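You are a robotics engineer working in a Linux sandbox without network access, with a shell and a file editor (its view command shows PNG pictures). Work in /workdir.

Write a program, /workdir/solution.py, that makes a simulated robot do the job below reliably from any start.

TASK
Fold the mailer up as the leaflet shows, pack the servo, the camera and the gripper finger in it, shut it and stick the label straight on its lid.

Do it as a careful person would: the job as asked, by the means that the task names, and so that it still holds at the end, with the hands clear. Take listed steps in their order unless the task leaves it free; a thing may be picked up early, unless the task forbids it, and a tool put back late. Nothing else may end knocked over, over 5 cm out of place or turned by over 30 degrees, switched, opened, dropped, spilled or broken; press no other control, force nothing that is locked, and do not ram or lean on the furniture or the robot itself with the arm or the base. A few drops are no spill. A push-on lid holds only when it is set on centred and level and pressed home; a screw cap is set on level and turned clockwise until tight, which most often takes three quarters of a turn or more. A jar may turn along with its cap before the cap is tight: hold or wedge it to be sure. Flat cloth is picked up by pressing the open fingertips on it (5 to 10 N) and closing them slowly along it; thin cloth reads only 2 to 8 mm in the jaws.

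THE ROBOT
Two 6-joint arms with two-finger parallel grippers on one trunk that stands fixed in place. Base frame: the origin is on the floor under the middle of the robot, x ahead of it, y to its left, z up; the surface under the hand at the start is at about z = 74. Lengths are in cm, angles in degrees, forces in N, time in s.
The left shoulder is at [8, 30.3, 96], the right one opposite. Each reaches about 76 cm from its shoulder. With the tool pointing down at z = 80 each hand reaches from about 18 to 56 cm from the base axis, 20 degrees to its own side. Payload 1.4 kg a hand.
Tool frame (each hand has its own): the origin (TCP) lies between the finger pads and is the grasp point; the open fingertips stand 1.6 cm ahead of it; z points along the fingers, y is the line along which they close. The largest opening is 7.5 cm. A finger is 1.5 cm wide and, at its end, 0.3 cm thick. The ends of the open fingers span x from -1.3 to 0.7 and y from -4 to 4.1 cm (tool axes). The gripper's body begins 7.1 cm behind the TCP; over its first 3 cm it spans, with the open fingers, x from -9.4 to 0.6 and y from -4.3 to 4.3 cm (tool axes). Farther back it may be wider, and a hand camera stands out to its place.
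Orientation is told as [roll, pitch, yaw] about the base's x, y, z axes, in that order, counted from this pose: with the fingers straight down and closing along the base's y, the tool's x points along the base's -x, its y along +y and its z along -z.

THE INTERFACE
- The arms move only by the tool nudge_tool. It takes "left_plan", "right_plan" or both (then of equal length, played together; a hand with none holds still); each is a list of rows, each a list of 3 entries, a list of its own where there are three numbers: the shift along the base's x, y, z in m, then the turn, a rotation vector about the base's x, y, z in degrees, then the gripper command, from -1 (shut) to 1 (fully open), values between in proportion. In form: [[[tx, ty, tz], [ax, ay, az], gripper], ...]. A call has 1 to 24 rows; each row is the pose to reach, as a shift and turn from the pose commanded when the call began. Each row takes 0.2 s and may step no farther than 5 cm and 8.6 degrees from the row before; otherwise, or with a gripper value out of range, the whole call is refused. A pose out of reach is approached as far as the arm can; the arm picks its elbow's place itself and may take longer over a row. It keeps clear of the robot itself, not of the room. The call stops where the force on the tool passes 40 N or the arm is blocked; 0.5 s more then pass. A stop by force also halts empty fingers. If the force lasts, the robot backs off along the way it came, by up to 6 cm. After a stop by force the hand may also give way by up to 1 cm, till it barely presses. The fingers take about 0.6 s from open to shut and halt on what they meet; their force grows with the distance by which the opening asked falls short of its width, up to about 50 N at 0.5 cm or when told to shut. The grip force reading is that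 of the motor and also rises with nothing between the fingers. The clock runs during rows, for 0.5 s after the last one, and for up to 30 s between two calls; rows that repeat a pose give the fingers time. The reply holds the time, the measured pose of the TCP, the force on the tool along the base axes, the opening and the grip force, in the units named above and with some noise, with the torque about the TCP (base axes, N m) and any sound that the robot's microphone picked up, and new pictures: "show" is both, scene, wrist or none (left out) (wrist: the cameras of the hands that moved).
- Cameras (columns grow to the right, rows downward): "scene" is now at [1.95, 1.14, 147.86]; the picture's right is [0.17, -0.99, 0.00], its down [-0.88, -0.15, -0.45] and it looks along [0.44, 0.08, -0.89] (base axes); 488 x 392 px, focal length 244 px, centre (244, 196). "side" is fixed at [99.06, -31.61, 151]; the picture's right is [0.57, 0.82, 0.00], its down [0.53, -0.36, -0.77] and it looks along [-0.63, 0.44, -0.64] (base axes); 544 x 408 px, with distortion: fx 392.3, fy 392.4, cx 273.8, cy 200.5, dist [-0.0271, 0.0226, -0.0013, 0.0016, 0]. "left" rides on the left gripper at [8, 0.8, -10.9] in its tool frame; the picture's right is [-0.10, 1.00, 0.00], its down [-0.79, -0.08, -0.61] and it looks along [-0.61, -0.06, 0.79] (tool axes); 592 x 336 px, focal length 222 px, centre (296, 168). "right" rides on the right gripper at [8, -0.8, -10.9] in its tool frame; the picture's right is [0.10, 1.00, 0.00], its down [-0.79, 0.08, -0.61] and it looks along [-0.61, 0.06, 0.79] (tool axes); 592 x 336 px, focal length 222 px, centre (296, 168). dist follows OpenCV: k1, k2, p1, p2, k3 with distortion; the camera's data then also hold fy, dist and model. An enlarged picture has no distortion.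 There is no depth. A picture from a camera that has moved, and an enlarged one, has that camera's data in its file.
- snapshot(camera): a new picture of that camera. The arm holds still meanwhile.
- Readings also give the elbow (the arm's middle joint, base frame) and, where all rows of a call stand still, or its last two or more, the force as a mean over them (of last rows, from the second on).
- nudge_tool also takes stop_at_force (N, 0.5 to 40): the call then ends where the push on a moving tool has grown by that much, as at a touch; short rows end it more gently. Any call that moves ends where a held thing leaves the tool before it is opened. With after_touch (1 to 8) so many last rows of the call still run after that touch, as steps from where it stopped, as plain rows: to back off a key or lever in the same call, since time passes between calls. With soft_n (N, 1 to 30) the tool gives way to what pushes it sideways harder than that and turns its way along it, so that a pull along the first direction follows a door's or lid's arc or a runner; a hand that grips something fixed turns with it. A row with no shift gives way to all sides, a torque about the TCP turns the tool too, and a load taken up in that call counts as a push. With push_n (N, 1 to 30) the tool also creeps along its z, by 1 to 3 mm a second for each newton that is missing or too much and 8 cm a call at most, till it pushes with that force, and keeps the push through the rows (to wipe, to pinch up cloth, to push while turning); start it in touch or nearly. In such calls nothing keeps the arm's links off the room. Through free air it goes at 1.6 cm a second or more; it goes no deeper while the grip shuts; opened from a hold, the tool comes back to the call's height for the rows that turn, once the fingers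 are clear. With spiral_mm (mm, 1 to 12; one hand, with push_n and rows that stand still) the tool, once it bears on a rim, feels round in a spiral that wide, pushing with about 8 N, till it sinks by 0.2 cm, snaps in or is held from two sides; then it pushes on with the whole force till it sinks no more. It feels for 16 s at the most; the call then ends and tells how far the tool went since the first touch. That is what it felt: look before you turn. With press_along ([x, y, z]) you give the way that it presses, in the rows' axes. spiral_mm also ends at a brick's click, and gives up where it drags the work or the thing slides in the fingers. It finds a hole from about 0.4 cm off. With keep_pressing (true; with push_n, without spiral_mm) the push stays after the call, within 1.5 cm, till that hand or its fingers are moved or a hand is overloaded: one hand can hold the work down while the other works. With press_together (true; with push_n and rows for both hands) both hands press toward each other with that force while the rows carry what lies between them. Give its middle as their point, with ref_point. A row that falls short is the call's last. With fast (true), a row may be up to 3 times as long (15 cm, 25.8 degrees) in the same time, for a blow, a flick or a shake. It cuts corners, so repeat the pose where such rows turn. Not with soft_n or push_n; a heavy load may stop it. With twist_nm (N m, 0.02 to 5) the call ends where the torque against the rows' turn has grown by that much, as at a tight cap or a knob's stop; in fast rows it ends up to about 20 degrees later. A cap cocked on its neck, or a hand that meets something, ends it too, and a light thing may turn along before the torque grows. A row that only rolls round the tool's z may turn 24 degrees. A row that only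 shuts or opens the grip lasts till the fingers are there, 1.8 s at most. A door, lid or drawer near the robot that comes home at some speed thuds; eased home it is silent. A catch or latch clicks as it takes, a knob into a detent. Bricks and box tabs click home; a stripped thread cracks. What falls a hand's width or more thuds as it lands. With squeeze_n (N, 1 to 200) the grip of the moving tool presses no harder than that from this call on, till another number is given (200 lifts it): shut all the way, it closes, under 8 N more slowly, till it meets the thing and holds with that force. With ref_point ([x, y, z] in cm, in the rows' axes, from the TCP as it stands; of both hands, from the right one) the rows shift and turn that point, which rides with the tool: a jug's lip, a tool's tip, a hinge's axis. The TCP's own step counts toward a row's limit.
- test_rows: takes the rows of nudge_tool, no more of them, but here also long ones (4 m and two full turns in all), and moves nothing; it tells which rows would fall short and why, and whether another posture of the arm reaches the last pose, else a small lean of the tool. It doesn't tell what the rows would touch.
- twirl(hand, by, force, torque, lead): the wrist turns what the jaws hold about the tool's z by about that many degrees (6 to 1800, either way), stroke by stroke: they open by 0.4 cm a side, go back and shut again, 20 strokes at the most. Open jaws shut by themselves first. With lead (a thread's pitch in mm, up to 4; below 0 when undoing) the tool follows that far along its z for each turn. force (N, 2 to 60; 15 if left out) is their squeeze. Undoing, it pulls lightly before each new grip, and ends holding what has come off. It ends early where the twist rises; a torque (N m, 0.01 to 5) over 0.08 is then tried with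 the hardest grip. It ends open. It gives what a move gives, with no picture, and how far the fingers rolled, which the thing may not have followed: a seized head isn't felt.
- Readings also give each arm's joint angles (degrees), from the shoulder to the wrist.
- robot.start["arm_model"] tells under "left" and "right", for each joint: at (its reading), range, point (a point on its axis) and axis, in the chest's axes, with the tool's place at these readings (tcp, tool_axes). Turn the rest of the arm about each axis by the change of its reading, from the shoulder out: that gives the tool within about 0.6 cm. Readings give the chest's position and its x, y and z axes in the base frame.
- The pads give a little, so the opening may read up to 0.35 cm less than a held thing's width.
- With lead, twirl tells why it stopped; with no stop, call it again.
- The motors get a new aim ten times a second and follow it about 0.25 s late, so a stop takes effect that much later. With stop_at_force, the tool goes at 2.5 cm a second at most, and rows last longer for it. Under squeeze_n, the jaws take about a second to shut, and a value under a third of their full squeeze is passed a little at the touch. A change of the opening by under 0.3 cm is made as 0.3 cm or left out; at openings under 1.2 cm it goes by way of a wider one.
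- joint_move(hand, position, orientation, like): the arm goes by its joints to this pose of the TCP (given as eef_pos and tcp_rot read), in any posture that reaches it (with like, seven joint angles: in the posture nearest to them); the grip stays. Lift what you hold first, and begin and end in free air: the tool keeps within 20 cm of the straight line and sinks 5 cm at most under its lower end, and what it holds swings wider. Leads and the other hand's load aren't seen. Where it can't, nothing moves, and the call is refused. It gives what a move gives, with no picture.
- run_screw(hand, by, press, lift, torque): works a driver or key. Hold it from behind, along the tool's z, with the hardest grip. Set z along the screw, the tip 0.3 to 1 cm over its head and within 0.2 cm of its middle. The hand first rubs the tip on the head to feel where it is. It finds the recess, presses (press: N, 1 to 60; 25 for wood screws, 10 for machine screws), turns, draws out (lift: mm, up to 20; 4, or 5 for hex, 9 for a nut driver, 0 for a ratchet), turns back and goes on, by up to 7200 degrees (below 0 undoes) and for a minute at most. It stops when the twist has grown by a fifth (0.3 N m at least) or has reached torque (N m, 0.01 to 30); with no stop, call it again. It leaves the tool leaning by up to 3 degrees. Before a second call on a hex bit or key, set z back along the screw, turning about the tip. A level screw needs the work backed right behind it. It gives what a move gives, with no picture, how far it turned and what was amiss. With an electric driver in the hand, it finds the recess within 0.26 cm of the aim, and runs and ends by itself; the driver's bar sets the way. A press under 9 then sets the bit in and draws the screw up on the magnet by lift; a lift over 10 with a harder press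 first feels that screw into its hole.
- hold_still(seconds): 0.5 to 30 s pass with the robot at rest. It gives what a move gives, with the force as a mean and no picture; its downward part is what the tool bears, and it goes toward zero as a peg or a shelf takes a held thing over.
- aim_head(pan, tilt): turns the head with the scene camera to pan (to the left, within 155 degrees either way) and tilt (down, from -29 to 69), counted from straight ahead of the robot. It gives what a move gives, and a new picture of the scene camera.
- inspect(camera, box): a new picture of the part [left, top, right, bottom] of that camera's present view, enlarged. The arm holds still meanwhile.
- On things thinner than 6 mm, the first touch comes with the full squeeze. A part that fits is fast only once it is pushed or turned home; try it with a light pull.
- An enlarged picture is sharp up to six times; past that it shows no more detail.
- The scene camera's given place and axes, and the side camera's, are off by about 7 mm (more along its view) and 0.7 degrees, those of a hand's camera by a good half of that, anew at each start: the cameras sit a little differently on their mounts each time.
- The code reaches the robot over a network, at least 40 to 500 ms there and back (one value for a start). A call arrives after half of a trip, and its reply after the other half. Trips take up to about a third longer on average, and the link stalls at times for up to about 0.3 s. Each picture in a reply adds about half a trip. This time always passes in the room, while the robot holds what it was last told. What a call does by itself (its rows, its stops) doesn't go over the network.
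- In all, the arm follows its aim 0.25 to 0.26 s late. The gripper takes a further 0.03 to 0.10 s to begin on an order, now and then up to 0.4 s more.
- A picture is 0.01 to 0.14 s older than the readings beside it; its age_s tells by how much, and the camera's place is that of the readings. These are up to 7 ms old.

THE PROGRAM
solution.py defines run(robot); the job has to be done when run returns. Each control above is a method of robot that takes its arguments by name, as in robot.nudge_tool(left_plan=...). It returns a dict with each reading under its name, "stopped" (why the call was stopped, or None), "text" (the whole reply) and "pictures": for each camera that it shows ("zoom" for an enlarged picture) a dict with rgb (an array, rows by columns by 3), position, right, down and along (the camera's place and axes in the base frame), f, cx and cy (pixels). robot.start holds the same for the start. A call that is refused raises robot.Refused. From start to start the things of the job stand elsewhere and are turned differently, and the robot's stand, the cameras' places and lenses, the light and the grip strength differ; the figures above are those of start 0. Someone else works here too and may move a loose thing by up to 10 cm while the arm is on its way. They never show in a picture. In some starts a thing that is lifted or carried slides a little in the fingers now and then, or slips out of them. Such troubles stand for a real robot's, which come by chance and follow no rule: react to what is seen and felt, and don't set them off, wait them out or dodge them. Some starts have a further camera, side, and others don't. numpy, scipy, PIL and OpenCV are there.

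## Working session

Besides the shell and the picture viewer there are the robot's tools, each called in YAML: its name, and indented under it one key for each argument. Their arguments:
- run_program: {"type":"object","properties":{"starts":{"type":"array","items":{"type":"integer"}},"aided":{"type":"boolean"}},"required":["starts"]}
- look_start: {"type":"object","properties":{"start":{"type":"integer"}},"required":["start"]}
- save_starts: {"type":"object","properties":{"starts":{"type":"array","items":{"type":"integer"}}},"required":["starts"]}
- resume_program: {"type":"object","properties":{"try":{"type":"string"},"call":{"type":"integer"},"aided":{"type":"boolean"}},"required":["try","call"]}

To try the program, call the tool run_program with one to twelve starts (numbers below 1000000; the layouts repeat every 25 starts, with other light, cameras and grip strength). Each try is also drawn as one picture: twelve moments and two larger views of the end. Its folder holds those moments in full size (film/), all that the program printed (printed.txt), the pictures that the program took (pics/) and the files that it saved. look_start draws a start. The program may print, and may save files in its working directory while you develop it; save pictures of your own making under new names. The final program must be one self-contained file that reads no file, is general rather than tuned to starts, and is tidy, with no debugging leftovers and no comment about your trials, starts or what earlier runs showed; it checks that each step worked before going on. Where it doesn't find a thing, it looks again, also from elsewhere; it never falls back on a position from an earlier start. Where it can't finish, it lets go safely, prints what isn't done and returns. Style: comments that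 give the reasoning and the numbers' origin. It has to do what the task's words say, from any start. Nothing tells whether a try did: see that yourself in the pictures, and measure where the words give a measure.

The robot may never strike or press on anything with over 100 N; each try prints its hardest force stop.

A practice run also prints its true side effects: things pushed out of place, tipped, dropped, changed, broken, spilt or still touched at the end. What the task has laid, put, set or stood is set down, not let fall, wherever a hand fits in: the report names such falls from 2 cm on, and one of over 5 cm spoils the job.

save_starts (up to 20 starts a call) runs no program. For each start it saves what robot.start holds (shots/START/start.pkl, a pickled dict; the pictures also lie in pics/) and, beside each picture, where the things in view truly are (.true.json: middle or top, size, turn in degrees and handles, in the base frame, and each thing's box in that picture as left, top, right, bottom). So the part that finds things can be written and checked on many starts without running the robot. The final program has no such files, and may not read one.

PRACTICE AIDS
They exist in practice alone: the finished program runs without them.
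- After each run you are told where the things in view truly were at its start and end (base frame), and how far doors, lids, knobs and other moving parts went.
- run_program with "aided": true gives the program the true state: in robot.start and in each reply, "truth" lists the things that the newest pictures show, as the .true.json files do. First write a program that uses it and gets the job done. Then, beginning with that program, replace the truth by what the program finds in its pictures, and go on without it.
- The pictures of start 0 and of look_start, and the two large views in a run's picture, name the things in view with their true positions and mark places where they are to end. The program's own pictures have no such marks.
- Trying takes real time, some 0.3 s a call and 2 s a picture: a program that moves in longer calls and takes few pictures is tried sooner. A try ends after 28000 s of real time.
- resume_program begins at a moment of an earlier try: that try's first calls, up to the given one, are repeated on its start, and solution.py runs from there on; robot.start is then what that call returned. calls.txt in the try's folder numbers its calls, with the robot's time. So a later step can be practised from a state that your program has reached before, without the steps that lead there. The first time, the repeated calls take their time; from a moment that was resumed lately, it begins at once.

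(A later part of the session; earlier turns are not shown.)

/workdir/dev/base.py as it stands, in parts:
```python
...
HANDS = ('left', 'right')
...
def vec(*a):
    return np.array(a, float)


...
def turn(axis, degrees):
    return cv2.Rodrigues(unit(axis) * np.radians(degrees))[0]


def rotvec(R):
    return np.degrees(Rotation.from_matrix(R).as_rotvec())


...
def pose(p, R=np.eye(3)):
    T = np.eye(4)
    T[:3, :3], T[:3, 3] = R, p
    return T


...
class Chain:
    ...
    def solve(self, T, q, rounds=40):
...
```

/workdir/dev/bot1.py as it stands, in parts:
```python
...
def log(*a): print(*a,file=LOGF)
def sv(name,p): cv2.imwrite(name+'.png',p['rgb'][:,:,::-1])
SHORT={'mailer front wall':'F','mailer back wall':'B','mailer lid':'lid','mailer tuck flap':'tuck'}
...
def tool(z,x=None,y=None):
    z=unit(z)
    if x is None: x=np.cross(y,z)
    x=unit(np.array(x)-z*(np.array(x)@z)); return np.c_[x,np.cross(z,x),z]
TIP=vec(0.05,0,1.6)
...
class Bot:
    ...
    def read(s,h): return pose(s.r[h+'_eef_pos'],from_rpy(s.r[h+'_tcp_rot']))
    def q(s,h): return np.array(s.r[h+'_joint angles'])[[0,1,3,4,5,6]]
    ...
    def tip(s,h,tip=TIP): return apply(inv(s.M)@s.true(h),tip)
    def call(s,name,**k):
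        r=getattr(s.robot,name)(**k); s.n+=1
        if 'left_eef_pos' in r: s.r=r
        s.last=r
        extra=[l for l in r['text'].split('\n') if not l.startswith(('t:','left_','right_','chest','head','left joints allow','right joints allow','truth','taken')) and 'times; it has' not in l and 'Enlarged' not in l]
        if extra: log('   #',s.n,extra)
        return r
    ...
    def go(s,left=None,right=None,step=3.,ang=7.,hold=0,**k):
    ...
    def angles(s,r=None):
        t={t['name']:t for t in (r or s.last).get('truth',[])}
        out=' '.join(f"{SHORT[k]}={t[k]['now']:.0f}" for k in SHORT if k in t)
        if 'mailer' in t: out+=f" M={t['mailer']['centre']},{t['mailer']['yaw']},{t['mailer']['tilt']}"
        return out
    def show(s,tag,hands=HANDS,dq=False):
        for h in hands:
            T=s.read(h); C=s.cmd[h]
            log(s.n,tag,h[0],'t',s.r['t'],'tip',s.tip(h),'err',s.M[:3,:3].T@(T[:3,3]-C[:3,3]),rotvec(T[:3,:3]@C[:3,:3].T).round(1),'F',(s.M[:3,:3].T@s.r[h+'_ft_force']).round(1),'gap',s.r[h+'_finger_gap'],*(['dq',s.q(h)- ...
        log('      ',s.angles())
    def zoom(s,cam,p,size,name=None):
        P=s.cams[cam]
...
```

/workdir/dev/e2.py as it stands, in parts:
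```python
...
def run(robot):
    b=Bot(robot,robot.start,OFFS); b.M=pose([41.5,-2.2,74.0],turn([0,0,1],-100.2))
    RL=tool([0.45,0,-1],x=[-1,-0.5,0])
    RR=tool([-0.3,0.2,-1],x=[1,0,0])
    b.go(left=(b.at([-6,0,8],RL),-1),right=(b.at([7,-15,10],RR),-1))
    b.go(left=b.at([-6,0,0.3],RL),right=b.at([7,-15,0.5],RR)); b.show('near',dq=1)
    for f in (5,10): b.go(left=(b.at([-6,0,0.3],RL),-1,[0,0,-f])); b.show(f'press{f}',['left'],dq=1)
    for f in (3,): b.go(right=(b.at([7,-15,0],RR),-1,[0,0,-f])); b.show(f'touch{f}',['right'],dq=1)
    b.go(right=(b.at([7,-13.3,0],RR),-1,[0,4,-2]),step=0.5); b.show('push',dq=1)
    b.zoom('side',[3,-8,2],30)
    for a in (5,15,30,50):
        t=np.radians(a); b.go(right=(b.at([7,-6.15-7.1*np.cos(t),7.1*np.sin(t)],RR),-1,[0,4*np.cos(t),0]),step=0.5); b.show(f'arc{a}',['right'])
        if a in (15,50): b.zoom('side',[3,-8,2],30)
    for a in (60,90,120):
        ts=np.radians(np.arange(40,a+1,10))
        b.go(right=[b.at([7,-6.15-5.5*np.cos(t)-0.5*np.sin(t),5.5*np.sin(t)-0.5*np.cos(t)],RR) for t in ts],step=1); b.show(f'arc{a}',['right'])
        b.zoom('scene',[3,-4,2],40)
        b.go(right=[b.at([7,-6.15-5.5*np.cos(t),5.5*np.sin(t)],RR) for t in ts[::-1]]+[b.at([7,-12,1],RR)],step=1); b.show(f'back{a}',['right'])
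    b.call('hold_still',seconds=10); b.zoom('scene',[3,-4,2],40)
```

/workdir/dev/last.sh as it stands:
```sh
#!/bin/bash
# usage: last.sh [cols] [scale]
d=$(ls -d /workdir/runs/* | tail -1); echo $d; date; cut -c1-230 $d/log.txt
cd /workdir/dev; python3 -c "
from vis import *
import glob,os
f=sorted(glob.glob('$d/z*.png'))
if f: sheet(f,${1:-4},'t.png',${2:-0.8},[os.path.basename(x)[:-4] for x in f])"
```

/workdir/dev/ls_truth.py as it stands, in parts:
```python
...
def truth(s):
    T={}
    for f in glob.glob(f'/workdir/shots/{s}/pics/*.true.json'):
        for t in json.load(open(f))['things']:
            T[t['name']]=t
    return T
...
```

View /workdir/dev/t.png

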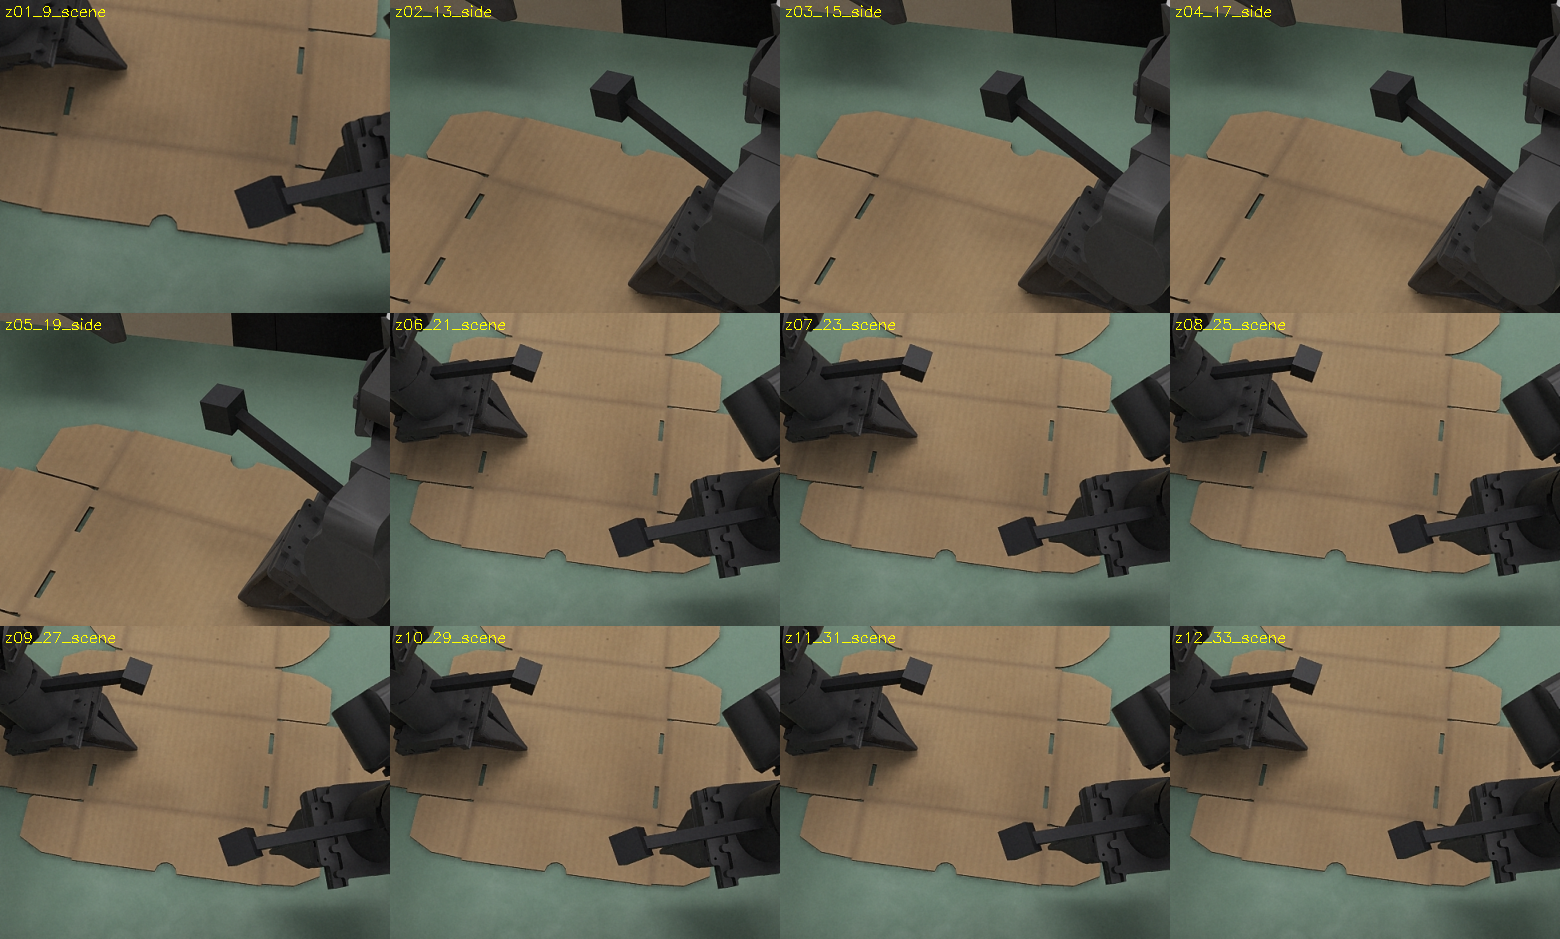

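```bash
cd /workdir/dev && sed -i 's/-1,\[0,0,-f\]))/-1,[0,0,-f]),step=0.35)/g; s/for f in (5,10)/for f in (10,)/' e2.py && cat base.py bot1.py e2.py > ../solution.py; python3 dry.py 9
```

```text
dry ok 29.7
```

run_program:
  starts: [9]
  aided: true

```text
start 9: the program ran to its end; ended at 45 s after 23 calls; force stops 0; side effects: spares box is still touched; picture: runs/008_start9/film.png
truly, at the start (base frame, cm): mailer middle [41.5, -2.2, 74.1], turned -100.0 degrees; servo middle [28.5, 40.4, 74.9], turned 28.0 degrees; mailer inside top [41.9, -2.3, 74.3], turned -100.0 degrees; camera middle [27.8, 25.1, 74.9], turned 112.0 degrees; gripper finger middle [45.3, 44.8, 74.9], turned 16.0 degrees; label middle [33.0, -38.2, 81.5], turned -105.0 degrees; mailer left front ear middle [34.4, 11.6, 74.1], turned to -0.0 degrees (shut 90.0, open 0.0); label feeder middle [37.1, -39.3, 77.7], turned -105.0 degrees; mailer left inner wall middle [45.2, 18.1, 74.1], turned to 0.0 degrees (shut 90.0, open 0.0); mailer left wall top middle [44.5, 14.5, 74.1], turned to 0.0 degrees (shut 90.0, open 0.0); mailer left outer wall middle [43.9, 10.8, 74.1], turned to 0.0 degrees (shut 90.0, open 0.0); mailer front wall middle [32.1, -0.5, 74.1], turned to 0.0 degrees (shut 90.0, open 0.0); mailer left back ear middle [53.0, 8.2, 74.1], turned to 0.0 degrees (shut 90.0, open 0.0); mailer right inner wall middle [37.8, -22.5, 74.1], turned to 0.0 degrees (shut 90.0, open 0.0); mailer right wall top middle [38.5, -18.9, 74.1], turned to 0.0 degrees (shut 90.0, open 0.0); mailer back wall middle [50.9, -3.9, 74.1], turned to -0.0 degrees (shut 90.0, open 0.0)
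truly, at the end (base frame, cm): mailer middle [41.8, -2.2, 74.1], turned -99.0 degrees; servo middle [28.5, 40.4, 74.9], turned 28.0 degrees; mailer inside top [42.2, -2.3, 74.3], turned -99.0 degrees; camera middle [27.8, 25.1, 74.9], turned 112.0 degrees; gripper finger middle [45.3, 44.8, 74.9], turned 16.0 degrees; label middle [33.0, -38.2, 81.5], turned -105.0 degrees; mailer right front ear middle [30.6, -12.9, 74.2], turned to 0.0 degrees (shut 90.0, open 0.0); mailer left outer wall middle [43.8, 10.9, 74.1], turned to 0.0 degrees (shut 90.0, open 0.0); mailer front wall middle [32.4, -0.8, 74.2], turned to 0.0 degrees (shut 90.0, open 0.0); mailer left wall top middle [44.4, 14.6, 74.2], turned to -0.0 degrees (shut 90.0, open 0.0); mailer left back ear middle [53.0, 8.5, 74.2], turned to 0.0 degrees (shut 90.0, open 0.0); mailer left front ear middle [34.4, 11.3, 74.2], turned to 0.0 degrees (shut 90.0, open 0.0); mailer back wall middle [51.3, -3.7, 74.1], turned to 0.0 degrees (shut 90.0, open 0.0); mailer left inner wall middle [44.9, 18.2, 74.2], turned to -0.0 degrees (shut 90.0, open 0.0); mailer right outer wall middle [39.8, -15.3, 74.1], turned to -0.0 degrees (shut 90.0, open 0.0); mailer right wall top middle [39.2, -19.0, 74.1], turned to -0.0 degrees (shut 90.0, open 0.0)
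truly, parts that move: mailer left front ear turns from 90 (shut) to 0 (open) degrees: -0 at the start, -0 to -0 on the way, 0 at the end; mailer left inner wall turns from 90 (shut) to 0 (open) degrees: 0 at the start, 0 to 0 on the way, -0 at the end; mailer left wall top turns from 90 (shut) to 0 (open) degrees: 0 at the start, 0 to 0 on the way, -0 at the end; mailer left outer wall turns from 90 (shut) to 0 (open) degrees: 0 at the start, 0 to 0 on the way, 0 at the end; mailer front wall turns from 90 (shut) to 0 (open) degrees: 0 at the start, 0 to 0 on the way, 0 at the end; mailer left back ear turns from 90 (shut) to 0 (open) degrees: 0 at the start, 0 to 0 on the way, 0 at the end; mailer right inner wall turns from 90 (shut) to 0 (open) degrees: 0 at the start, 0 to 0 on the way, 0 at the end; mailer right wall top turns from 90 (shut) to 0 (open) degrees: 0 at the start, 0 to 0 on the way, -0 at the end
```

```bash
/workdir/dev/last.sh
```

```text
/workdir/runs/008_start9
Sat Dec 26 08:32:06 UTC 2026
2 near l t 4.8 tip [-6.11  0.56  0.89] err [-0.11  0.53  0.59] [ 0.1 -0.6  0.6] F [-0.2  0.4  0.5] gap 0.0 dq [-0.28 -0.22 -1.11  0.66  0.39  0.37] Tq [0.04, 0.01, 0.03]
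2 near r t 4.8 tip [  6.7  -14.8    0.97] err [-0.29  0.2   0.47] [ 0.4 -0.  -0.2] F [-0.8 -0.3  1. ] gap 0.0 dq [-0.26 -0.68 -0.74  1.   -0.19  0.05] Tq [-0.08, 0.06, -0.01]
       F=0 B=-0 Lfe=-0 Lbe=0 Lo=0 Lt=0 Li=0 Rfe=-0 Ro=0 Rt=0 M=[41.5, -2.2, 74.1],-100.0,0
3 press10 l t 7.7 tip [-6.35  0.11  0.2 ] err [1.11 1.98 2.84] [-3.9 -3.4  0.4] F [-0.6 -0.4  8.3] gap 0.0 dq [-0.18 -3.08 -1.41 -0.49 -1.71  0.37] Tq [-0.03, -0.01, 0.01]
       F=0 B=0 Lfe=0 Lbe=0 Lo=0 Lt=-0 Li=-0 Rfe=-0 Ro=-0 Rt=-0 M=[41.5, -2.2, 74.1],-100.0,0
4 touch3 r t 9.2 tip [  7.16 -15.     0.29] err [-0.59  0.48  0.79] [ 0.9 -1.1 -0.2] F [ 2.3 -0.8  8.3] gap 0.0 dq [-0.26 -1.19 -0.73  0.57  0.3  -0.2 ] Tq [-0.05, 0.07, 0.0]
       F=0 B=0 Lfe=0 Lbe=0 Lo=0 Lt=-0 Li=-0 Rfe=-0 Ro=-0 Rt=-0 M=[41.5, -2.2, 74.1],-100.0,0
5 push l t 11.7 tip [-6.36  0.15  0.2 ] err [1.1  2.02 2.84] [-3.9 -3.4  0.4] F [-0.1 -0.5  8.4] gap 0.0 dq [-0.18 -3.08 -1.41 -0.49 -1.61  0.37] Tq [0.0, -0.04, -0.01]
5 push r t 11.7 tip [  7.33 -13.03   0.31] err [ 0.54 -1.47 -0.1 ] [-0.3  3.2  0.3] F [ 0.5 -4.2  4.2] gap 0.0 dq [ 0.69 -0.85  0.56  2.46 -2.14  1.16] Tq [0.0, 0.0, -0.03]
       F=0 B=0 Lfe=0 Lbe=0 Lo=0 Lt=-0 Li=-0 Rfe=0 Ro=0 Rt=-0 M=[41.6, -2.2, 74.1],-100.0,0
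6 pic 1 None F=0 B=0 Lfe=0 Lbe=0 Lo=0 Lt=-0 Li=-0 Rfe=0 Ro=0 Rt=-0 M=[41.6, -2.2, 74.1],-100.0,0
7 arc5 r t 13.2 tip [  7.19 -12.65   0.5 ] err [ 0.86 -1.51 -0.93] [-0.9  3.7  0.5] F [-0.3 -2.9 -1.4] gap 0.0
       F=0 B=0 Lfe=0 Lbe=0 Lo=0 Lt=-0 Li=-0 Rfe=0 Ro=-0 Rt=-0 M=[41.8, -2.2, 74.1],-99.0,0
8 arc15 r t 14.5 tip [  6.34 -11.37   2.19] err [ 0.01 -0.46 -0.46] [0.2 0.8 0.1] F [ 1.  -0.5 -1.8] gap 0.0
       F=0 B=0 Lfe=0 Lbe=0 Lo=0 Lt=-0 Li=-0 Rfe=0 Ro=-0 Rt=-0 M=[41.8, -2.2, 74.1],-99.0,0
9 pic 2 None F=0 B=0 Lfe=0 Lbe=0 Lo=0 Lt=-0 Li=-0 Rfe=0 Ro=-0 Rt=-0 M=[41.8, -2.2, 74.1],-99.0,0
10 arc30 r t 16.3 tip [  6.67 -10.59   3.69] err [ 0.24 -0.21 -0.6 ] [-0.5  0.4  0. ] F [ 0.8 -1.5 -1.3] gap 0.0
       F=0 B=0 Lfe=0 Lbe=0 Lo=0 Lt=-0 Li=-0 Rfe=0 Ro=-0 Rt=-0 M=[41.8, -2.2, 74.1],-99.0,0
11 arc50 r t 18.0 tip [ 6.74 -9.45  5.42] err [ 0.15 -0.21 -0.59] [-0.8  0.1 -0.1] F [ 0.1 -0.5 -1. ] gap 0.0
       F=0 B=0 Lfe=0 Lbe=0 Lo=0 Lt=-0 Li=-0 Rfe=0 Ro=-0 Rt=-0 M=[41.8, -2.2, 74.1],-99.0,0
12 pic 3 None F=0 B=0 Lfe=0 Lbe=0 Lo=0 Lt=-0 Li=-0 Rfe=0 Ro=-0 Rt=-0 M=[41.8, -2.2, 74.1],-99.0,0
13 arc60 r t 20.1 tip [ 7.17 -9.44  4.04] err [ 0.16 -0.11 -0.47] [-0.5  0.  -0.1] F [-0.   0.1 -1.7] gap 0.0
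       F=0 B=0 Lfe=0 Lbe=0 Lo=0 Lt=-0 Li=-0 Rfe=0 Ro=-0 Rt=-0 M=[41.8, -2.2, 74.1],-99.0,0
14 pic 4 None F=0 B=0 Lfe=0 Lbe=0 Lo=0 Lt=-0 Li=-0 Rfe=0 Ro=-0 Rt=-0 M=[41.8, -2.2, 74.1],-99.0,0
15 back60 r t 22.5 tip [  6.7  -11.77   1.31] err [-0.29  0.22  0.31] [ 0.4 -0.1  0.1] F [0.4 0.7 0.4] gap 0.0
       F=0 B=0 Lfe=0 Lbe=0 Lo=0 Lt=-0 Li=-0 Rfe=0 Ro=-0 Rt=-0 M=[41.8, -2.2, 74.1],-99.0,0
16 arc90 r t 24.8 tip [ 6.84 -6.51  5.73] err [-0.15  0.11  0.22] [ 0.4 -0.8 -0.2] F [ 1.3 -1.6  1.2] gap 0.0
       F=0 B=0 Lfe=0 Lbe=0 Lo=0 Lt=-0 Li=-0 Rfe=0 Ro=-0 Rt=-0 M=[41.8, -2.2, 74.1],-99.0,0
17 pic 5 None F=0 B=0 Lfe=0 Lbe=0 Lo=0 Lt=-0 Li=-0 Rfe=0 Ro=-0 Rt=-0 M=[41.8, -2.2, 74.1],-99.0,0
18 back90 r t 27.7 tip [  6.82 -12.02   1.27] err [-0.17 -0.02  0.27] [ 0.4 -0.1  0.1] F [0.2 0.  0. ] gap 0.0
       F=0 B=0 Lfe=0 Lbe=0 Lo=0 Lt=-0 Li=-0 Rfe=0 Ro=-0 Rt=-0 M=[41.8, -2.2, 74.1],-99.0,0
19 arc120 r t 30.6 tip [ 7.   -4.02  5.17] err [ 0.01 -0.2   0.15] [ 0.2 -0.6 -0.3] F [ 0.5 -1.2  0.6] gap 0.0
       F=0 B=0 Lfe=0 Lbe=0 Lo=0 Lt=-0 Li=-0 Rfe=0 Ro=-0 Rt=-0 M=[41.8, -2.2, 74.1],-99.0,0
20 pic 6 None F=0 B=0 Lfe=0 Lbe=0 Lo=0 Lt=-0 Li=-0 Rfe=0 Ro=-0 Rt=-0 M=[41.8, -2.2, 74.1],-99.0,0
21 back120 r t 34.2 tip [  6.79 -11.82   1.24] err [-0.2   0.18  0.24] [0.3 0.  0. ] F [-0.1  0.7  1.4] gap 0.0
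       F=0 B=0 Lfe=0 Lbe=0 Lo=0 Lt=-0 Li=-0 Rfe=0 Ro=-0 Rt=-0 M=[41.8, -2.2, 74.1],-99.0,0
23 pic 7 None F=0 B=0 Lfe=0 Lbe=0 Lo=0 Lt=-0 Li=-0 Rfe=0 Ro=-0 Rt=-0 M=[41.8, -2.2, 74.1],-99.0,0
```

View /workdir/dev/t.png

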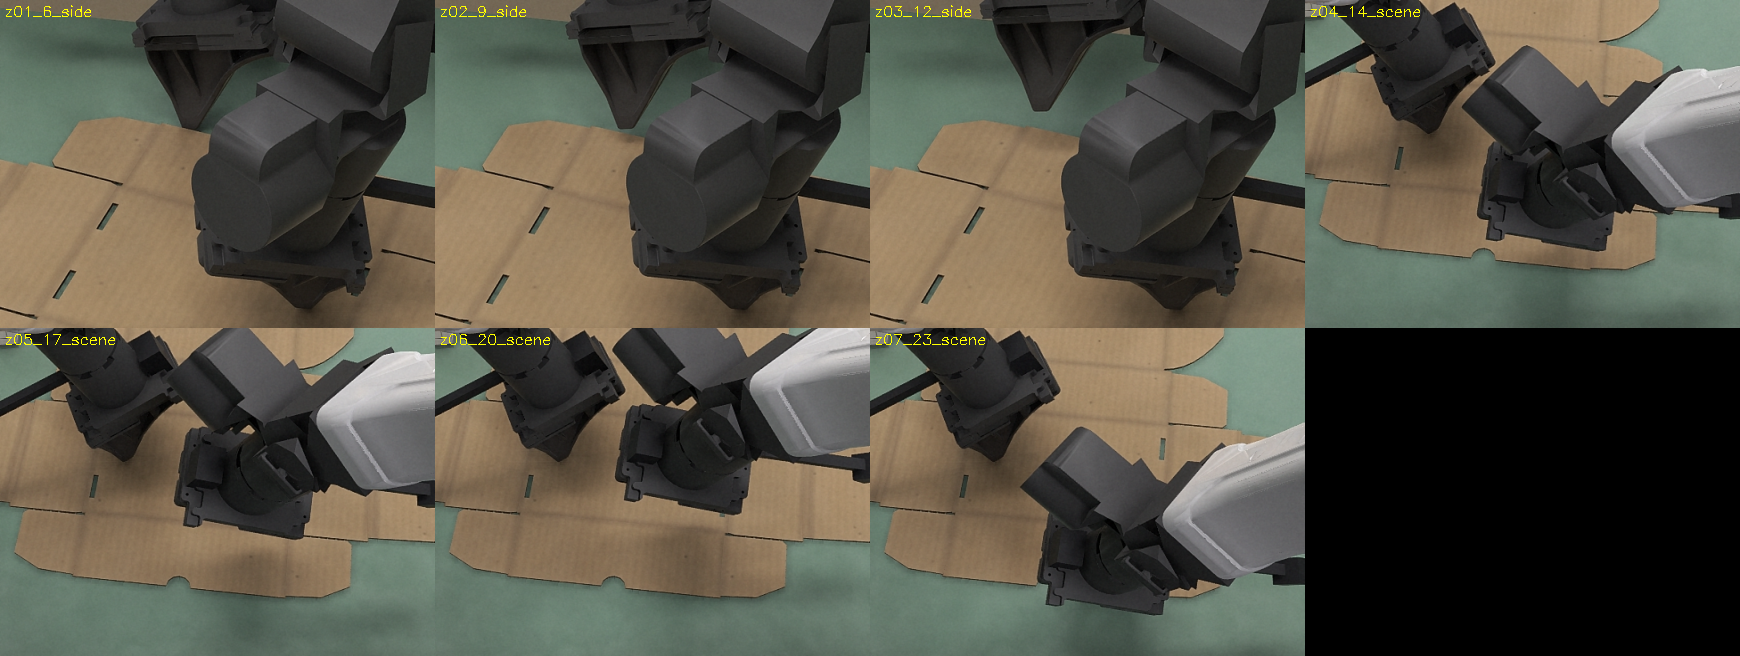

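```bash
cd /workdir/dev && python3 - <<'E'
s=open('bot1.py').read()
s=s.replace("        log('      ',s.angles())\n","")
s=s.replace("""*(['dq',s.q(h)-s.ch[h].solve(C,s.q(h))[0],'Tq',s.r[h+'_wrist_torque']] if dq else []))""","""s.angles() if h==hands[-1] else '')""")
s=s.replace("""'err',s.M[:3,:3].T@(T[:3,3]-C[:3,3]),rotvec(T[:3,:3]@C[:3,:3].T).round(1),""","")
s=s.replace("""for k in SHORT if k in t)""","""for k in SHORT if k in t and abs(t[k]['now'])>0.4)""").replace("{t[k]['now']:.0f}","{t[k]['now']:g}")
s=s.replace("def show(s,tag,hands=HANDS,dq=False):","def show(s,tag,hands=HANDS,tip=TIP):").replace("s.tip(h),","s.tip(h,tip),")
s=s.replace("""        if 'left_eef_pos' in r: s.r=r
""","""        if 'left_eef_pos' in r: s.r=r
        s.truth={t['name']:t for t in r.get('truth',[])}
""")
s+='''    def sync(s):
        if 'mailer' in getattr(s,'truth',{}):
            t=s.truth['mailer']; c=np.array(t['centre']); yaw=t['yaw']; num=den=0
            for k,w in s.truth.items():
                if 'pivot' in w and k.endswith('outer wall'):
                    p=turn([0,0,1],-yaw)@(w['pivot']-c); num+=p[1]*p[0]; den+=p[0]**2
                if 'pivot' in w and k.endswith(('inner wall','wall top')) and abs(w['pivot'][2]-74.15)<0.2:
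                    p=turn([0,0,1],-yaw)@(w['pivot']-c); num+=p[1]*p[0]; den+=p[0]**2
            if den: yaw+=np.clip(np.degrees(num/den),-.5,.5)
            s.M=pose([c[0],c[1],74.],turn([0,0,1],yaw))
    def ang(s,k):
        for n,t in getattr(s,'truth',{}).items():
            if SHORT.get(n)==k: return t['now']
        return 0
'''
open('bot1.py','w').write(s)
E
cat > e3.py <<'E'
OFFS={'left':vec(0.82,-0.67,1.67,-2.29,1.29,0.36),'right':vec(-0.67,0.52,-0.3,0.51,-0.91,-4.87)}
def run(robot):
    b=Bot(robot,robot.start,OFFS); b.M=pose([41.5,-2.2,74.0],turn([0,0,1],-100.2))
    RL=tool([0.6,0,-1],x=[-1,0,0])
    b.go(left=(b.at([-2,0,8],RL),-1),right=(b.at([24,0,14],tool([-0.2,0,-1],x=[0,-1,0])),0))
    b.go(left=b.at([-2,0,1.5],RL))
    b.go(left=(b.at([-2,0,0.55],RL),-1,[0,0,-14]),step=0.35); b.show('press',['left'])
    for al,gap,f in ((10,4,3),(25,4,3),(40,4,3),(40,4,6),(15,0,3),(40,0,3)):
        b.sync()
        a=np.radians(al); RR=tool([-np.sin(a),0,-np.cos(a)],x=[0,-1,0]); g=gap/3.75-1
        sg=np.sign(RR[0,1]); tip=vec(0.05,sg*gap/2,1.6)
        at=lambda u,z:b.at([u,0,z],RR,tip)
        b.go(right=(at(25.3,1.8),g))
        b.go(right=(at(25.3,0),g,[0,0,-2]),step=0.35); b.show(f'touch {al} {gap} {f}',['right'],tip)
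        b.go(right=(at(23.9,0),g,[-f,0,-2]),step=0.35); b.show('push',['right'],tip)
        for z in (0.5,1.0,2.0):
            b.go(right=(at(23.9,z),g,[-f,0,0]),step=0.25); b.show(f'lift{z}',['right'],tip)
        b.go(right=(at(25.5,2.5),g),step=1); b.show('off',['right'],tip)
E
cat base.py bot1.py e3.py > ../solution.py; python3 dry.py 9
```

```text
dry ok 68.49999999999999
```

run_program:
  starts: [9]
  aided: true

```text
start 9: the program crashed; ended at 37 s after 20 calls; force stops 1, the hardest at 40 N; side effects: none; picture: runs/009_start9/film.png
truly, at the start (base frame, cm): mailer middle [41.5, -2.2, 74.1], turned -100.0 degrees; servo middle [28.5, 40.4, 74.9], turned 28.0 degrees; mailer inside top [41.9, -2.3, 74.3], turned -100.0 degrees; camera middle [27.8, 25.1, 74.9], turned 112.0 degrees; gripper finger middle [45.3, 44.8, 74.9], turned 16.0 degrees; label middle [33.0, -38.2, 81.5], turned -105.0 degrees; mailer left front ear middle [34.4, 11.6, 74.1], turned to -0.0 degrees (shut 90.0, open 0.0); label feeder middle [37.1, -39.3, 77.7], turned -105.0 degrees; mailer left inner wall middle [45.2, 18.1, 74.1], turned to 0.0 degrees (shut 90.0, open 0.0); mailer left wall top middle [44.5, 14.5, 74.1], turned to 0.0 degrees (shut 90.0, open 0.0); mailer left outer wall middle [43.9, 10.8, 74.1], turned to 0.0 degrees (shut 90.0, open 0.0); mailer front wall middle [32.1, -0.5, 74.1], turned to 0.0 degrees (shut 90.0, open 0.0); mailer left back ear middle [53.0, 8.2, 74.1], turned to 0.0 degrees (shut 90.0, open 0.0); mailer right inner wall middle [37.8, -22.5, 74.1], turned to 0.0 degrees (shut 90.0, open 0.0); mailer right wall top middle [38.5, -18.9, 74.1], turned to 0.0 degrees (shut 90.0, open 0.0); mailer back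 wall middle [50.9, -3.9, 74.1], turned to -0.0 degrees (shut 90.0, open 0.0)
truly, at the end (base frame, cm): mailer middle [41.5, -2.2, 74.2], turned -100.0 degrees; servo middle [28.5, 40.4, 74.9], turned 28.0 degrees; mailer inside top [41.9, -2.3, 74.3], turned -100.0 degrees; camera middle [27.8, 25.1, 74.9], turned 112.0 degrees; gripper finger middle [45.3, 44.8, 74.9], turned 16.0 degrees; label middle [33.0, -38.2, 81.5], turned -105.0 degrees; mailer right inner wall middle [37.8, -22.6, 74.3], turned to 0.9 degrees (shut 90.0, open 0.0); mailer right wall top middle [38.5, -19.0, 74.2], turned to 0.8 degrees (shut 90.0, open 0.0); mailer front wall middle [32.2, -0.6, 74.2], turned to 0.0 degrees (shut 90.0, open 0.0); mailer left outer wall middle [43.9, 10.8, 74.2], turned to 0.0 degrees (shut 90.0, open 0.0); mailer right outer wall middle [39.2, -15.3, 74.2], turned to 0.0 degrees (shut 90.0, open 0.0); mailer back wall middle [50.9, -4.0, 74.2], turned to 0.0 degrees (shut 90.0, open 0.0); mailer left front ear middle [34.4, 11.5, 74.2], turned to 0.0 degrees (shut 90.0, open 0.0); mailer left back ear middle [53.0, 8.1, 74.2], turned to 0.0 degrees (shut 90.0, open 0.0); mailer left wall top middle [44.6, 14.5, 74.2], turned to -0.0 degrees (shut 90.0, open 0.0); mailer right back ear middle [48.6, -16.0, 74.2], turned to 0.0 degrees (shut 90.0, open 0.0)
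truly, parts that move: mailer left front ear turns from 90 (shut) to 0 (open) degrees: -0 at the start, -0 to -0 on the way, 0 at the end; mailer left inner wall turns from 90 (shut) to 0 (open) degrees: 0 at the start, 0 to 0 on the way, -0 at the end; mailer left wall top turns from 90 (shut) to 0 (open) degrees: 0 at the start, 0 to 0 on the way, -0 at the end; mailer left outer wall turns from 90 (shut) to 0 (open) degrees: 0 at the start, 0 to 0 on the way, 0 at the end; mailer front wall turns from 90 (shut) to 0 (open) degrees: 0 at the start, 0 to 0 on the way, 0 at the end; mailer left back ear turns from 90 (shut) to 0 (open) degrees: 0 at the start, 0 to 0 on the way, 0 at the end; mailer right inner wall turns from 90 (shut) to 0 (open) degrees: 0 at the start, 0 to 2.1 on the way, 0.9 at the end; mailer right wall top turns from 90 (shut) to 0 (open) degrees: 0 at the start, 0 to 2.4 on the way, 0.8 at the end
Traceback (most recent call last):
  File "solution.py", line 214, in run
    b.go(right=(at(23.9,0),g,[-f,0,-2]),step=0.35); b.show('push',['right'],tip)
    ~~~~^^^^^^^^^^^^^^^^^^^^^^^^^^^^^^^^^^^^^^^^^^
  File "solution.py", line 165, in go
    s.save(); raise RuntimeError('stopped')
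              ^^^^^^^^^^^^^^^^^^^^^^^^^^^^^
RuntimeError: stopped
```

```bash
/workdir/dev/last.sh
```

```text
/workdir/runs/009_start9
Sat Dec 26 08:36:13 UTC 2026
3 press l t 9.8 tip [-2.9  -0.99  0.16] F [-0.9 -3.1 13.8] gap 0.0  M=[41.5, -2.2, 74.1],-100.0,0
5 touch 10 4 3 r t 13.4 tip [25.44  0.29  0.12] F [ 0.7 -1.1  1.2] gap 4.1  M=[41.5, -2.2, 74.1],-100.0,0
6 push r t 15.6 tip [23.98 -0.04 -0.06] F [ 2.8 -0.7  1.1] gap 4.12  M=[41.5, -2.2, 74.1],-100.0,0
7 lift0.5 r t 17.1 tip [23.96 -0.02  0.13] F [ 3.1  0.6 -0.3] gap 4.12 Ro=0.6 M=[41.5, -2.2, 74.1],-100.0,0
8 lift1.0 r t 18.2 tip [23.94 -0.06  0.4 ] F [ 3.7  1.8 -0.7] gap 4.12 Ro=1.3 M=[41.5, -2.2, 74.1],-100.0,0
9 lift2.0 r t 19.6 tip [22.95  0.09  1.49] F [-0.   0.6 -1.2] gap 4.1 Ro=0.5 Rt=0.7 Ri=0.5 M=[41.5, -2.2, 74.1],-100.0,0
10 off r t 20.9 tip [25.32  0.    2.05] F [-1.1  1.9 -1.2] gap 4.1 Ro=0.5 Rt=0.7 Ri=0.5 M=[41.5, -2.2, 74.1],-100.0,0
12 touch 25 4 3 r t 24.3 tip [25.44  0.29  0.01] F [0.2 0.5 0.1] gap 4.1 Ro=0.5 Rt=0.7 Ri=0.5 M=[41.5, -2.2, 74.1],-100.0,0
13 push r t 26.5 tip [24.08  0.01  0.01] F [ 3.8 -1.   0.6] gap 4.12 Rt=0.7 Ri=0.5 M=[41.5, -2.2, 74.1],-100.0,0
14 lift0.5 r t 28.0 tip [24.07  0.03  0.05] F [ 3.1  1.1 -1.1] gap 4.12 Rt=0.7 Ri=0.5 M=[41.5, -2.2, 74.1],-100.0,0
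15 lift1.0 r t 29.1 tip [24.03  0.05  0.5 ] F [ 2.4  0.2 -0.7] gap 4.12 Ro=2 Rt=0.7 Ri=0.5 M=[41.5, -2.2, 74.1],-100.0,0
16 lift2.0 r t 30.6 tip [23.99  0.06  1.49] F [ 3.  -0.2 -0.3] gap 4.12 Ro=4.4 Rt=2.4 Ri=2.1 M=[41.5, -2.2, 74.1],-100.0,0
17 off r t 31.8 tip [25.46 -0.26  2.08] F [-0.2 -0.2 -0.8] gap 4.1 Rt=0.8 Ri=0.9 M=[41.5, -2.2, 74.1],-100.0,0
19 touch 40 4 3 r t 35.2 tip [24.36  0.56  2.67] F [-0.9 -1.2 16.8] gap 3.98 Rt=0.8 Ri=0.9 M=[41.5, -2.2, 74.1],-100.0,0
   # 20 ['stops so far: 1, the hardest at 40 N', 'stopped in row 4 (right hand): the force on the tool passed its limit at 40 N (the readings are from after the stop); the commanded pose is now the measured one']
   stopped stopped in row 4 (right hand): the force on the tool passed its limit at 40 N (the readings are from after the stop); the commanded pose is now the measured one
```

```bash
cd /workdir/dev && cat > e4.py <<'E'
OFFS={'left':vec(0.82,-0.67,1.67,-2.29,1.29,0.36),'right':vec(-0.67,0.52,-0.3,0.51,-0.91,-4.87)}
def run(robot):
    b=Bot(robot,robot.start,OFFS); b.M=pose([41.5,-2.2,74.0],turn([0,0,1],-100.2))
    RL=tool([0.7,-0.1,-1],x=[-1,0,0]); tl=vec(0.6,0,1.6)
    al,gap,f=25,3,3
    a=np.radians(al); RR=tool([0,np.sin(a),-np.cos(a)],x=[1,0,0]); g=gap/3.75-1
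    sg=-np.sign(RR[1,1]); tip=vec(0.05,sg*gap/2,1.6)
    at=lambda v,z:b.at([5,v,z],RR,tip)
    b.go(left=(b.at([-3,4,8],RL,tl),-1),right=(at(-14.3,10),g))
    b.go(left=b.at([-3,4,1.5],RL,tl),right=at(-14.3,1.8))
    b.go(left=(b.at([-3,4,0.3],RL,tl),-1,[0,0,-14]),right=(at(-14.3,0),g,[0,0,-2]),step=0.35); b.show('press',tip=tip)
    b.go(right=(at(-12.9,0),g,[0,f,-2]),step=0.35); b.show('push',['right'],tip)
    for an in (10,20,30):
        t=np.radians(an); b.go(right=(at(-6.15-6.75*np.cos(t),6.75*np.sin(t)),g,[0,f*(1 if an<25 else 0.5),0]),step=0.3); b.show(f'arc{an}',['right'],tip)
    b.go(right=(at(-10.5,3),g),step=0.5); b.show('under',['right'],tip)
    b.go(right=(at(-9.5,2.5),g),step=0.5); b.show('under',['right'],tip)
    b.call('snapshot',camera='right'); sv('z00',b.last['pictures']['right'])
    b.go(right=(at(-12,1),g),step=0.5); b.show('back',['right'],tip)
    for an in (60,90,110,130):
        ts=np.radians(np.arange(30,an+1,10))
        b.go(right=[at(-6.15-4.5*np.cos(t),4.5*np.sin(t)) for t in ts],step=1); b.show(f'arc{an}',['right'],tip)
        if an==110: b.zoom('scene',[3,-4,2],40)
        b.go(right=[at(-6.15-4.5*np.cos(t),4.5*np.sin(t)) for t in ts[::-1]]+[at(-11,1)],step=1); b.show(f'back{an}',['right'],tip)
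        b.call('hold_still',seconds=2); b.show('2s',['right'],tip)
    b.call('hold_still',seconds=10); b.zoom('scene',[3,-4,2],40)
E
cat base.py bot1.py e4.py > ../solution.py; python3 dry.py 9
```

```text
dry ok 38.6
```

run_program:
  starts: [9]
  aided: true

```text
start 9: the program ran to its end; ended at 64 s after 26 calls; force stops 0; side effects: spares box is still touched; picture: runs/010_start9/film.png
truly, at the start (base frame, cm): mailer middle [41.5, -2.2, 74.1], turned -100.0 degrees; servo middle [28.5, 40.4, 74.9], turned 28.0 degrees; mailer inside top [41.9, -2.3, 74.3], turned -100.0 degrees; camera middle [27.8, 25.1, 74.9], turned 112.0 degrees; gripper finger middle [45.3, 44.8, 74.9], turned 16.0 degrees; label middle [33.0, -38.2, 81.5], turned -105.0 degrees; mailer left front ear middle [34.4, 11.6, 74.1], turned to -0.0 degrees (shut 90.0, open 0.0); label feeder middle [37.1, -39.3, 77.7], turned -105.0 degrees; mailer left inner wall middle [45.2, 18.1, 74.1], turned to 0.0 degrees (shut 90.0, open 0.0); mailer left wall top middle [44.5, 14.5, 74.1], turned to 0.0 degrees (shut 90.0, open 0.0); mailer left outer wall middle [43.9, 10.8, 74.1], turned to 0.0 degrees (shut 90.0, open 0.0); mailer front wall middle [32.1, -0.5, 74.1], turned to 0.0 degrees (shut 90.0, open 0.0); mailer left back ear middle [53.0, 8.2, 74.1], turned to 0.0 degrees (shut 90.0, open 0.0); mailer right inner wall middle [37.8, -22.5, 74.1], turned to 0.0 degrees (shut 90.0, open 0.0); mailer right wall top middle [38.5, -18.9, 74.1], turned to 0.0 degrees (shut 90.0, open 0.0); mailer back wall middle [50.9, -3.9, 74.1], turned to -0.0 degrees (shut 90.0, open 0.0)
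truly, at the end (base frame, cm): mailer middle [41.5, -2.2, 74.1], turned -100.0 degrees; servo middle [28.5, 40.4, 74.9], turned 28.0 degrees; mailer inside top [41.9, -2.3, 74.3], turned -100.0 degrees; camera middle [27.8, 25.1, 74.9], turned 112.0 degrees; gripper finger middle [45.3, 44.8, 74.9], turned 16.0 degrees; label middle [33.0, -38.2, 81.5], turned -105.0 degrees; mailer front wall middle [32.2, -0.5, 74.2], turned to -0.0 degrees (shut 90.0, open 0.0); mailer back wall middle [50.9, -3.9, 74.1], turned to 0.0 degrees (shut 90.0, open 0.0); mailer right front ear middle [30.1, -12.6, 74.2], turned to -0.0 degrees (shut 90.0, open 0.0); mailer left outer wall middle [43.9, 10.8, 74.1], turned to 0.0 degrees (shut 90.0, open 0.0); mailer left back ear middle [53.0, 8.2, 74.2], turned to 0.0 degrees (shut 90.0, open 0.0); mailer right outer wall middle [39.2, -15.2, 74.2], turned to 0.0 degrees (shut 90.0, open 0.0); mailer left wall top middle [44.5, 14.5, 74.2], turned to -0.0 degrees (shut 90.0, open 0.0); mailer left front ear middle [34.4, 11.5, 74.1], turned to 0.0 degrees (shut 90.0, open 0.0); mailer right wall top middle [38.5, -18.9, 74.2], turned to -0.0 degrees (shut 90.0, open 0.0); mailer lid middle [60.2, -5.6, 74.2], turned to -0.0 degrees (shut 90.0, open 0.0)
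truly, parts that move: mailer left front ear turns from 90 (shut) to 0 (open) degrees: -0 at the start, -0 to -0 on the way, 0 at the end; mailer left inner wall turns from 90 (shut) to 0 (open) degrees: 0 at the start, 0 to 0 on the way, -0 at the end; mailer left wall top turns from 90 (shut) to 0 (open) degrees: 0 at the start, 0 to 0 on the way, -0 at the end; mailer left outer wall turns from 90 (shut) to 0 (open) degrees: 0 at the start, 0 to 0 on the way, 0 at the end; mailer front wall turns from 90 (shut) to 0 (open) degrees: 0 at the start, 0 to 0 on the way, -0 at the end; mailer left back ear turns from 90 (shut) to 0 (open) degrees: 0 at the start, 0 to 0 on the way, 0 at the end; mailer right inner wall turns from 90 (shut) to 0 (open) degrees: 0 at the start, 0 to 0 on the way, 0 at the end; mailer right wall top turns from 90 (shut) to 0 (open) degrees: 0 at the start, 0 to 0 on the way, -0 at the end
```

```bash
/workdir/dev/last.sh
```

```text
/workdir/runs/010_start9
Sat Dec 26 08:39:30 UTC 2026
3 press l t 10.0 tip [-3.42  4.64  0.03] F [-1.8 -2.5 13.5] gap 0.0 
3 press r t 10.0 tip [  4.95 -14.48   0.27] F [-0.4 -0.4  4.5] gap 2.99  M=[41.5, -2.2, 74.1],-100.0,0
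4 push r t 12.3 tip [  5.16 -13.04   0.27] F [ 2.2 -3.1  3.6] gap 3.01  M=[41.5, -2.2, 74.1],-100.0,0
5 arc10 r t 14.2 tip [  4.98 -12.06   1.26] F [-1.   0.3 -1.2] gap 3.0  M=[41.5, -2.2, 74.1],-100.0,0
6 arc20 r t 15.6 tip [  4.86 -11.62   2.18] F [1.3 0.3 0.2] gap 3.0  M=[41.5, -2.2, 74.1],-100.0,0
7 arc30 r t 16.9 tip [  5.18 -11.34   3.19] F [-1.  -0.1 -1.9] gap 3.0  M=[41.5, -2.2, 74.1],-100.0,0
8 under r t 18.2 tip [  5.19 -10.56   3.13] F [ 0.2 -0.5  1.2] gap 3.0  M=[41.5, -2.2, 74.1],-100.0,0
9 under r t 19.5 tip [ 5.28 -9.59  2.63] F [ 1.5 -0.6  0.1] gap 3.0  M=[41.5, -2.2, 74.1],-100.0,0
11 back r t 21.6 tip [  4.75 -11.74   1.51] F [-0.1 -0.2  1.4] gap 3.0  M=[41.5, -2.2, 74.1],-100.0,0
12 arc60 r t 23.5 tip [ 5.36 -8.53  3.43] F [-0.7  0.3 -0.9] gap 3.0  M=[41.5, -2.2, 74.1],-100.0,0
13 back60 r t 25.4 tip [  4.84 -10.81   1.39] F [ 0.3 -0.   1.7] gap 3.0  M=[41.5, -2.2, 74.1],-100.0,0
14 2s r t 28.0 tip [  4.84 -10.82   1.39] F [-0.2  0.3  0.5] gap 3.0  M=[41.5, -2.2, 74.1],-100.0,0
15 arc90 r t 30.3 tip [ 5.16 -6.28  4.27] F [ 1.8 -0.5  0. ] gap 3.0  M=[41.5, -2.2, 74.1],-100.0,0
16 back90 r t 32.8 tip [  4.86 -10.98   1.21] F [-0.6 -0.5  1.1] gap 3.0  M=[41.5, -2.2, 74.1],-100.0,0
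17 2s r t 35.5 tip [  4.87 -10.99   1.21] F [ 0.4 -0.   0.1] gap 3.0  M=[41.5, -2.2, 74.1],-100.0,0
18 arc110 r t 38.1 tip [ 5.23 -4.7   4.43] F [ 1.3 -0.5  0.8] gap 3.0  M=[41.5, -2.2, 74.1],-100.0,0
19 pic 1 None  M=[41.5, -2.2, 74.1],-100.0,0
20 back110 r t 41.3 tip [  4.71 -10.83   1.43] F [ 0.3 -0.6  0.8] gap 3.0  M=[41.5, -2.2, 74.1],-100.0,0
21 2s r t 44.0 tip [  4.72 -10.83   1.42] F [-0.7 -0.3  0.1] gap 3.0  M=[41.5, -2.2, 74.1],-100.0,0
22 arc130 r t 47.1 tip [ 5.2  -3.55  3.66] F [ 1.9 -1.6  0.3] gap 3.0  M=[41.5, -2.2, 74.1],-100.0,0
23 back130 r t 50.4 tip [  4.81 -10.88   1.23] F [-0.9  0.4  0.5] gap 3.0  M=[41.5, -2.2, 74.1],-100.0,0
24 2s r t 53.0 tip [  4.83 -10.9    1.2 ] F [ 0.6 -0.4  0.1] gap 3.0  M=[41.5, -2.2, 74.1],-100.0,0
26 pic 2 None  M=[41.5, -2.2, 74.1],-100.0,0
```

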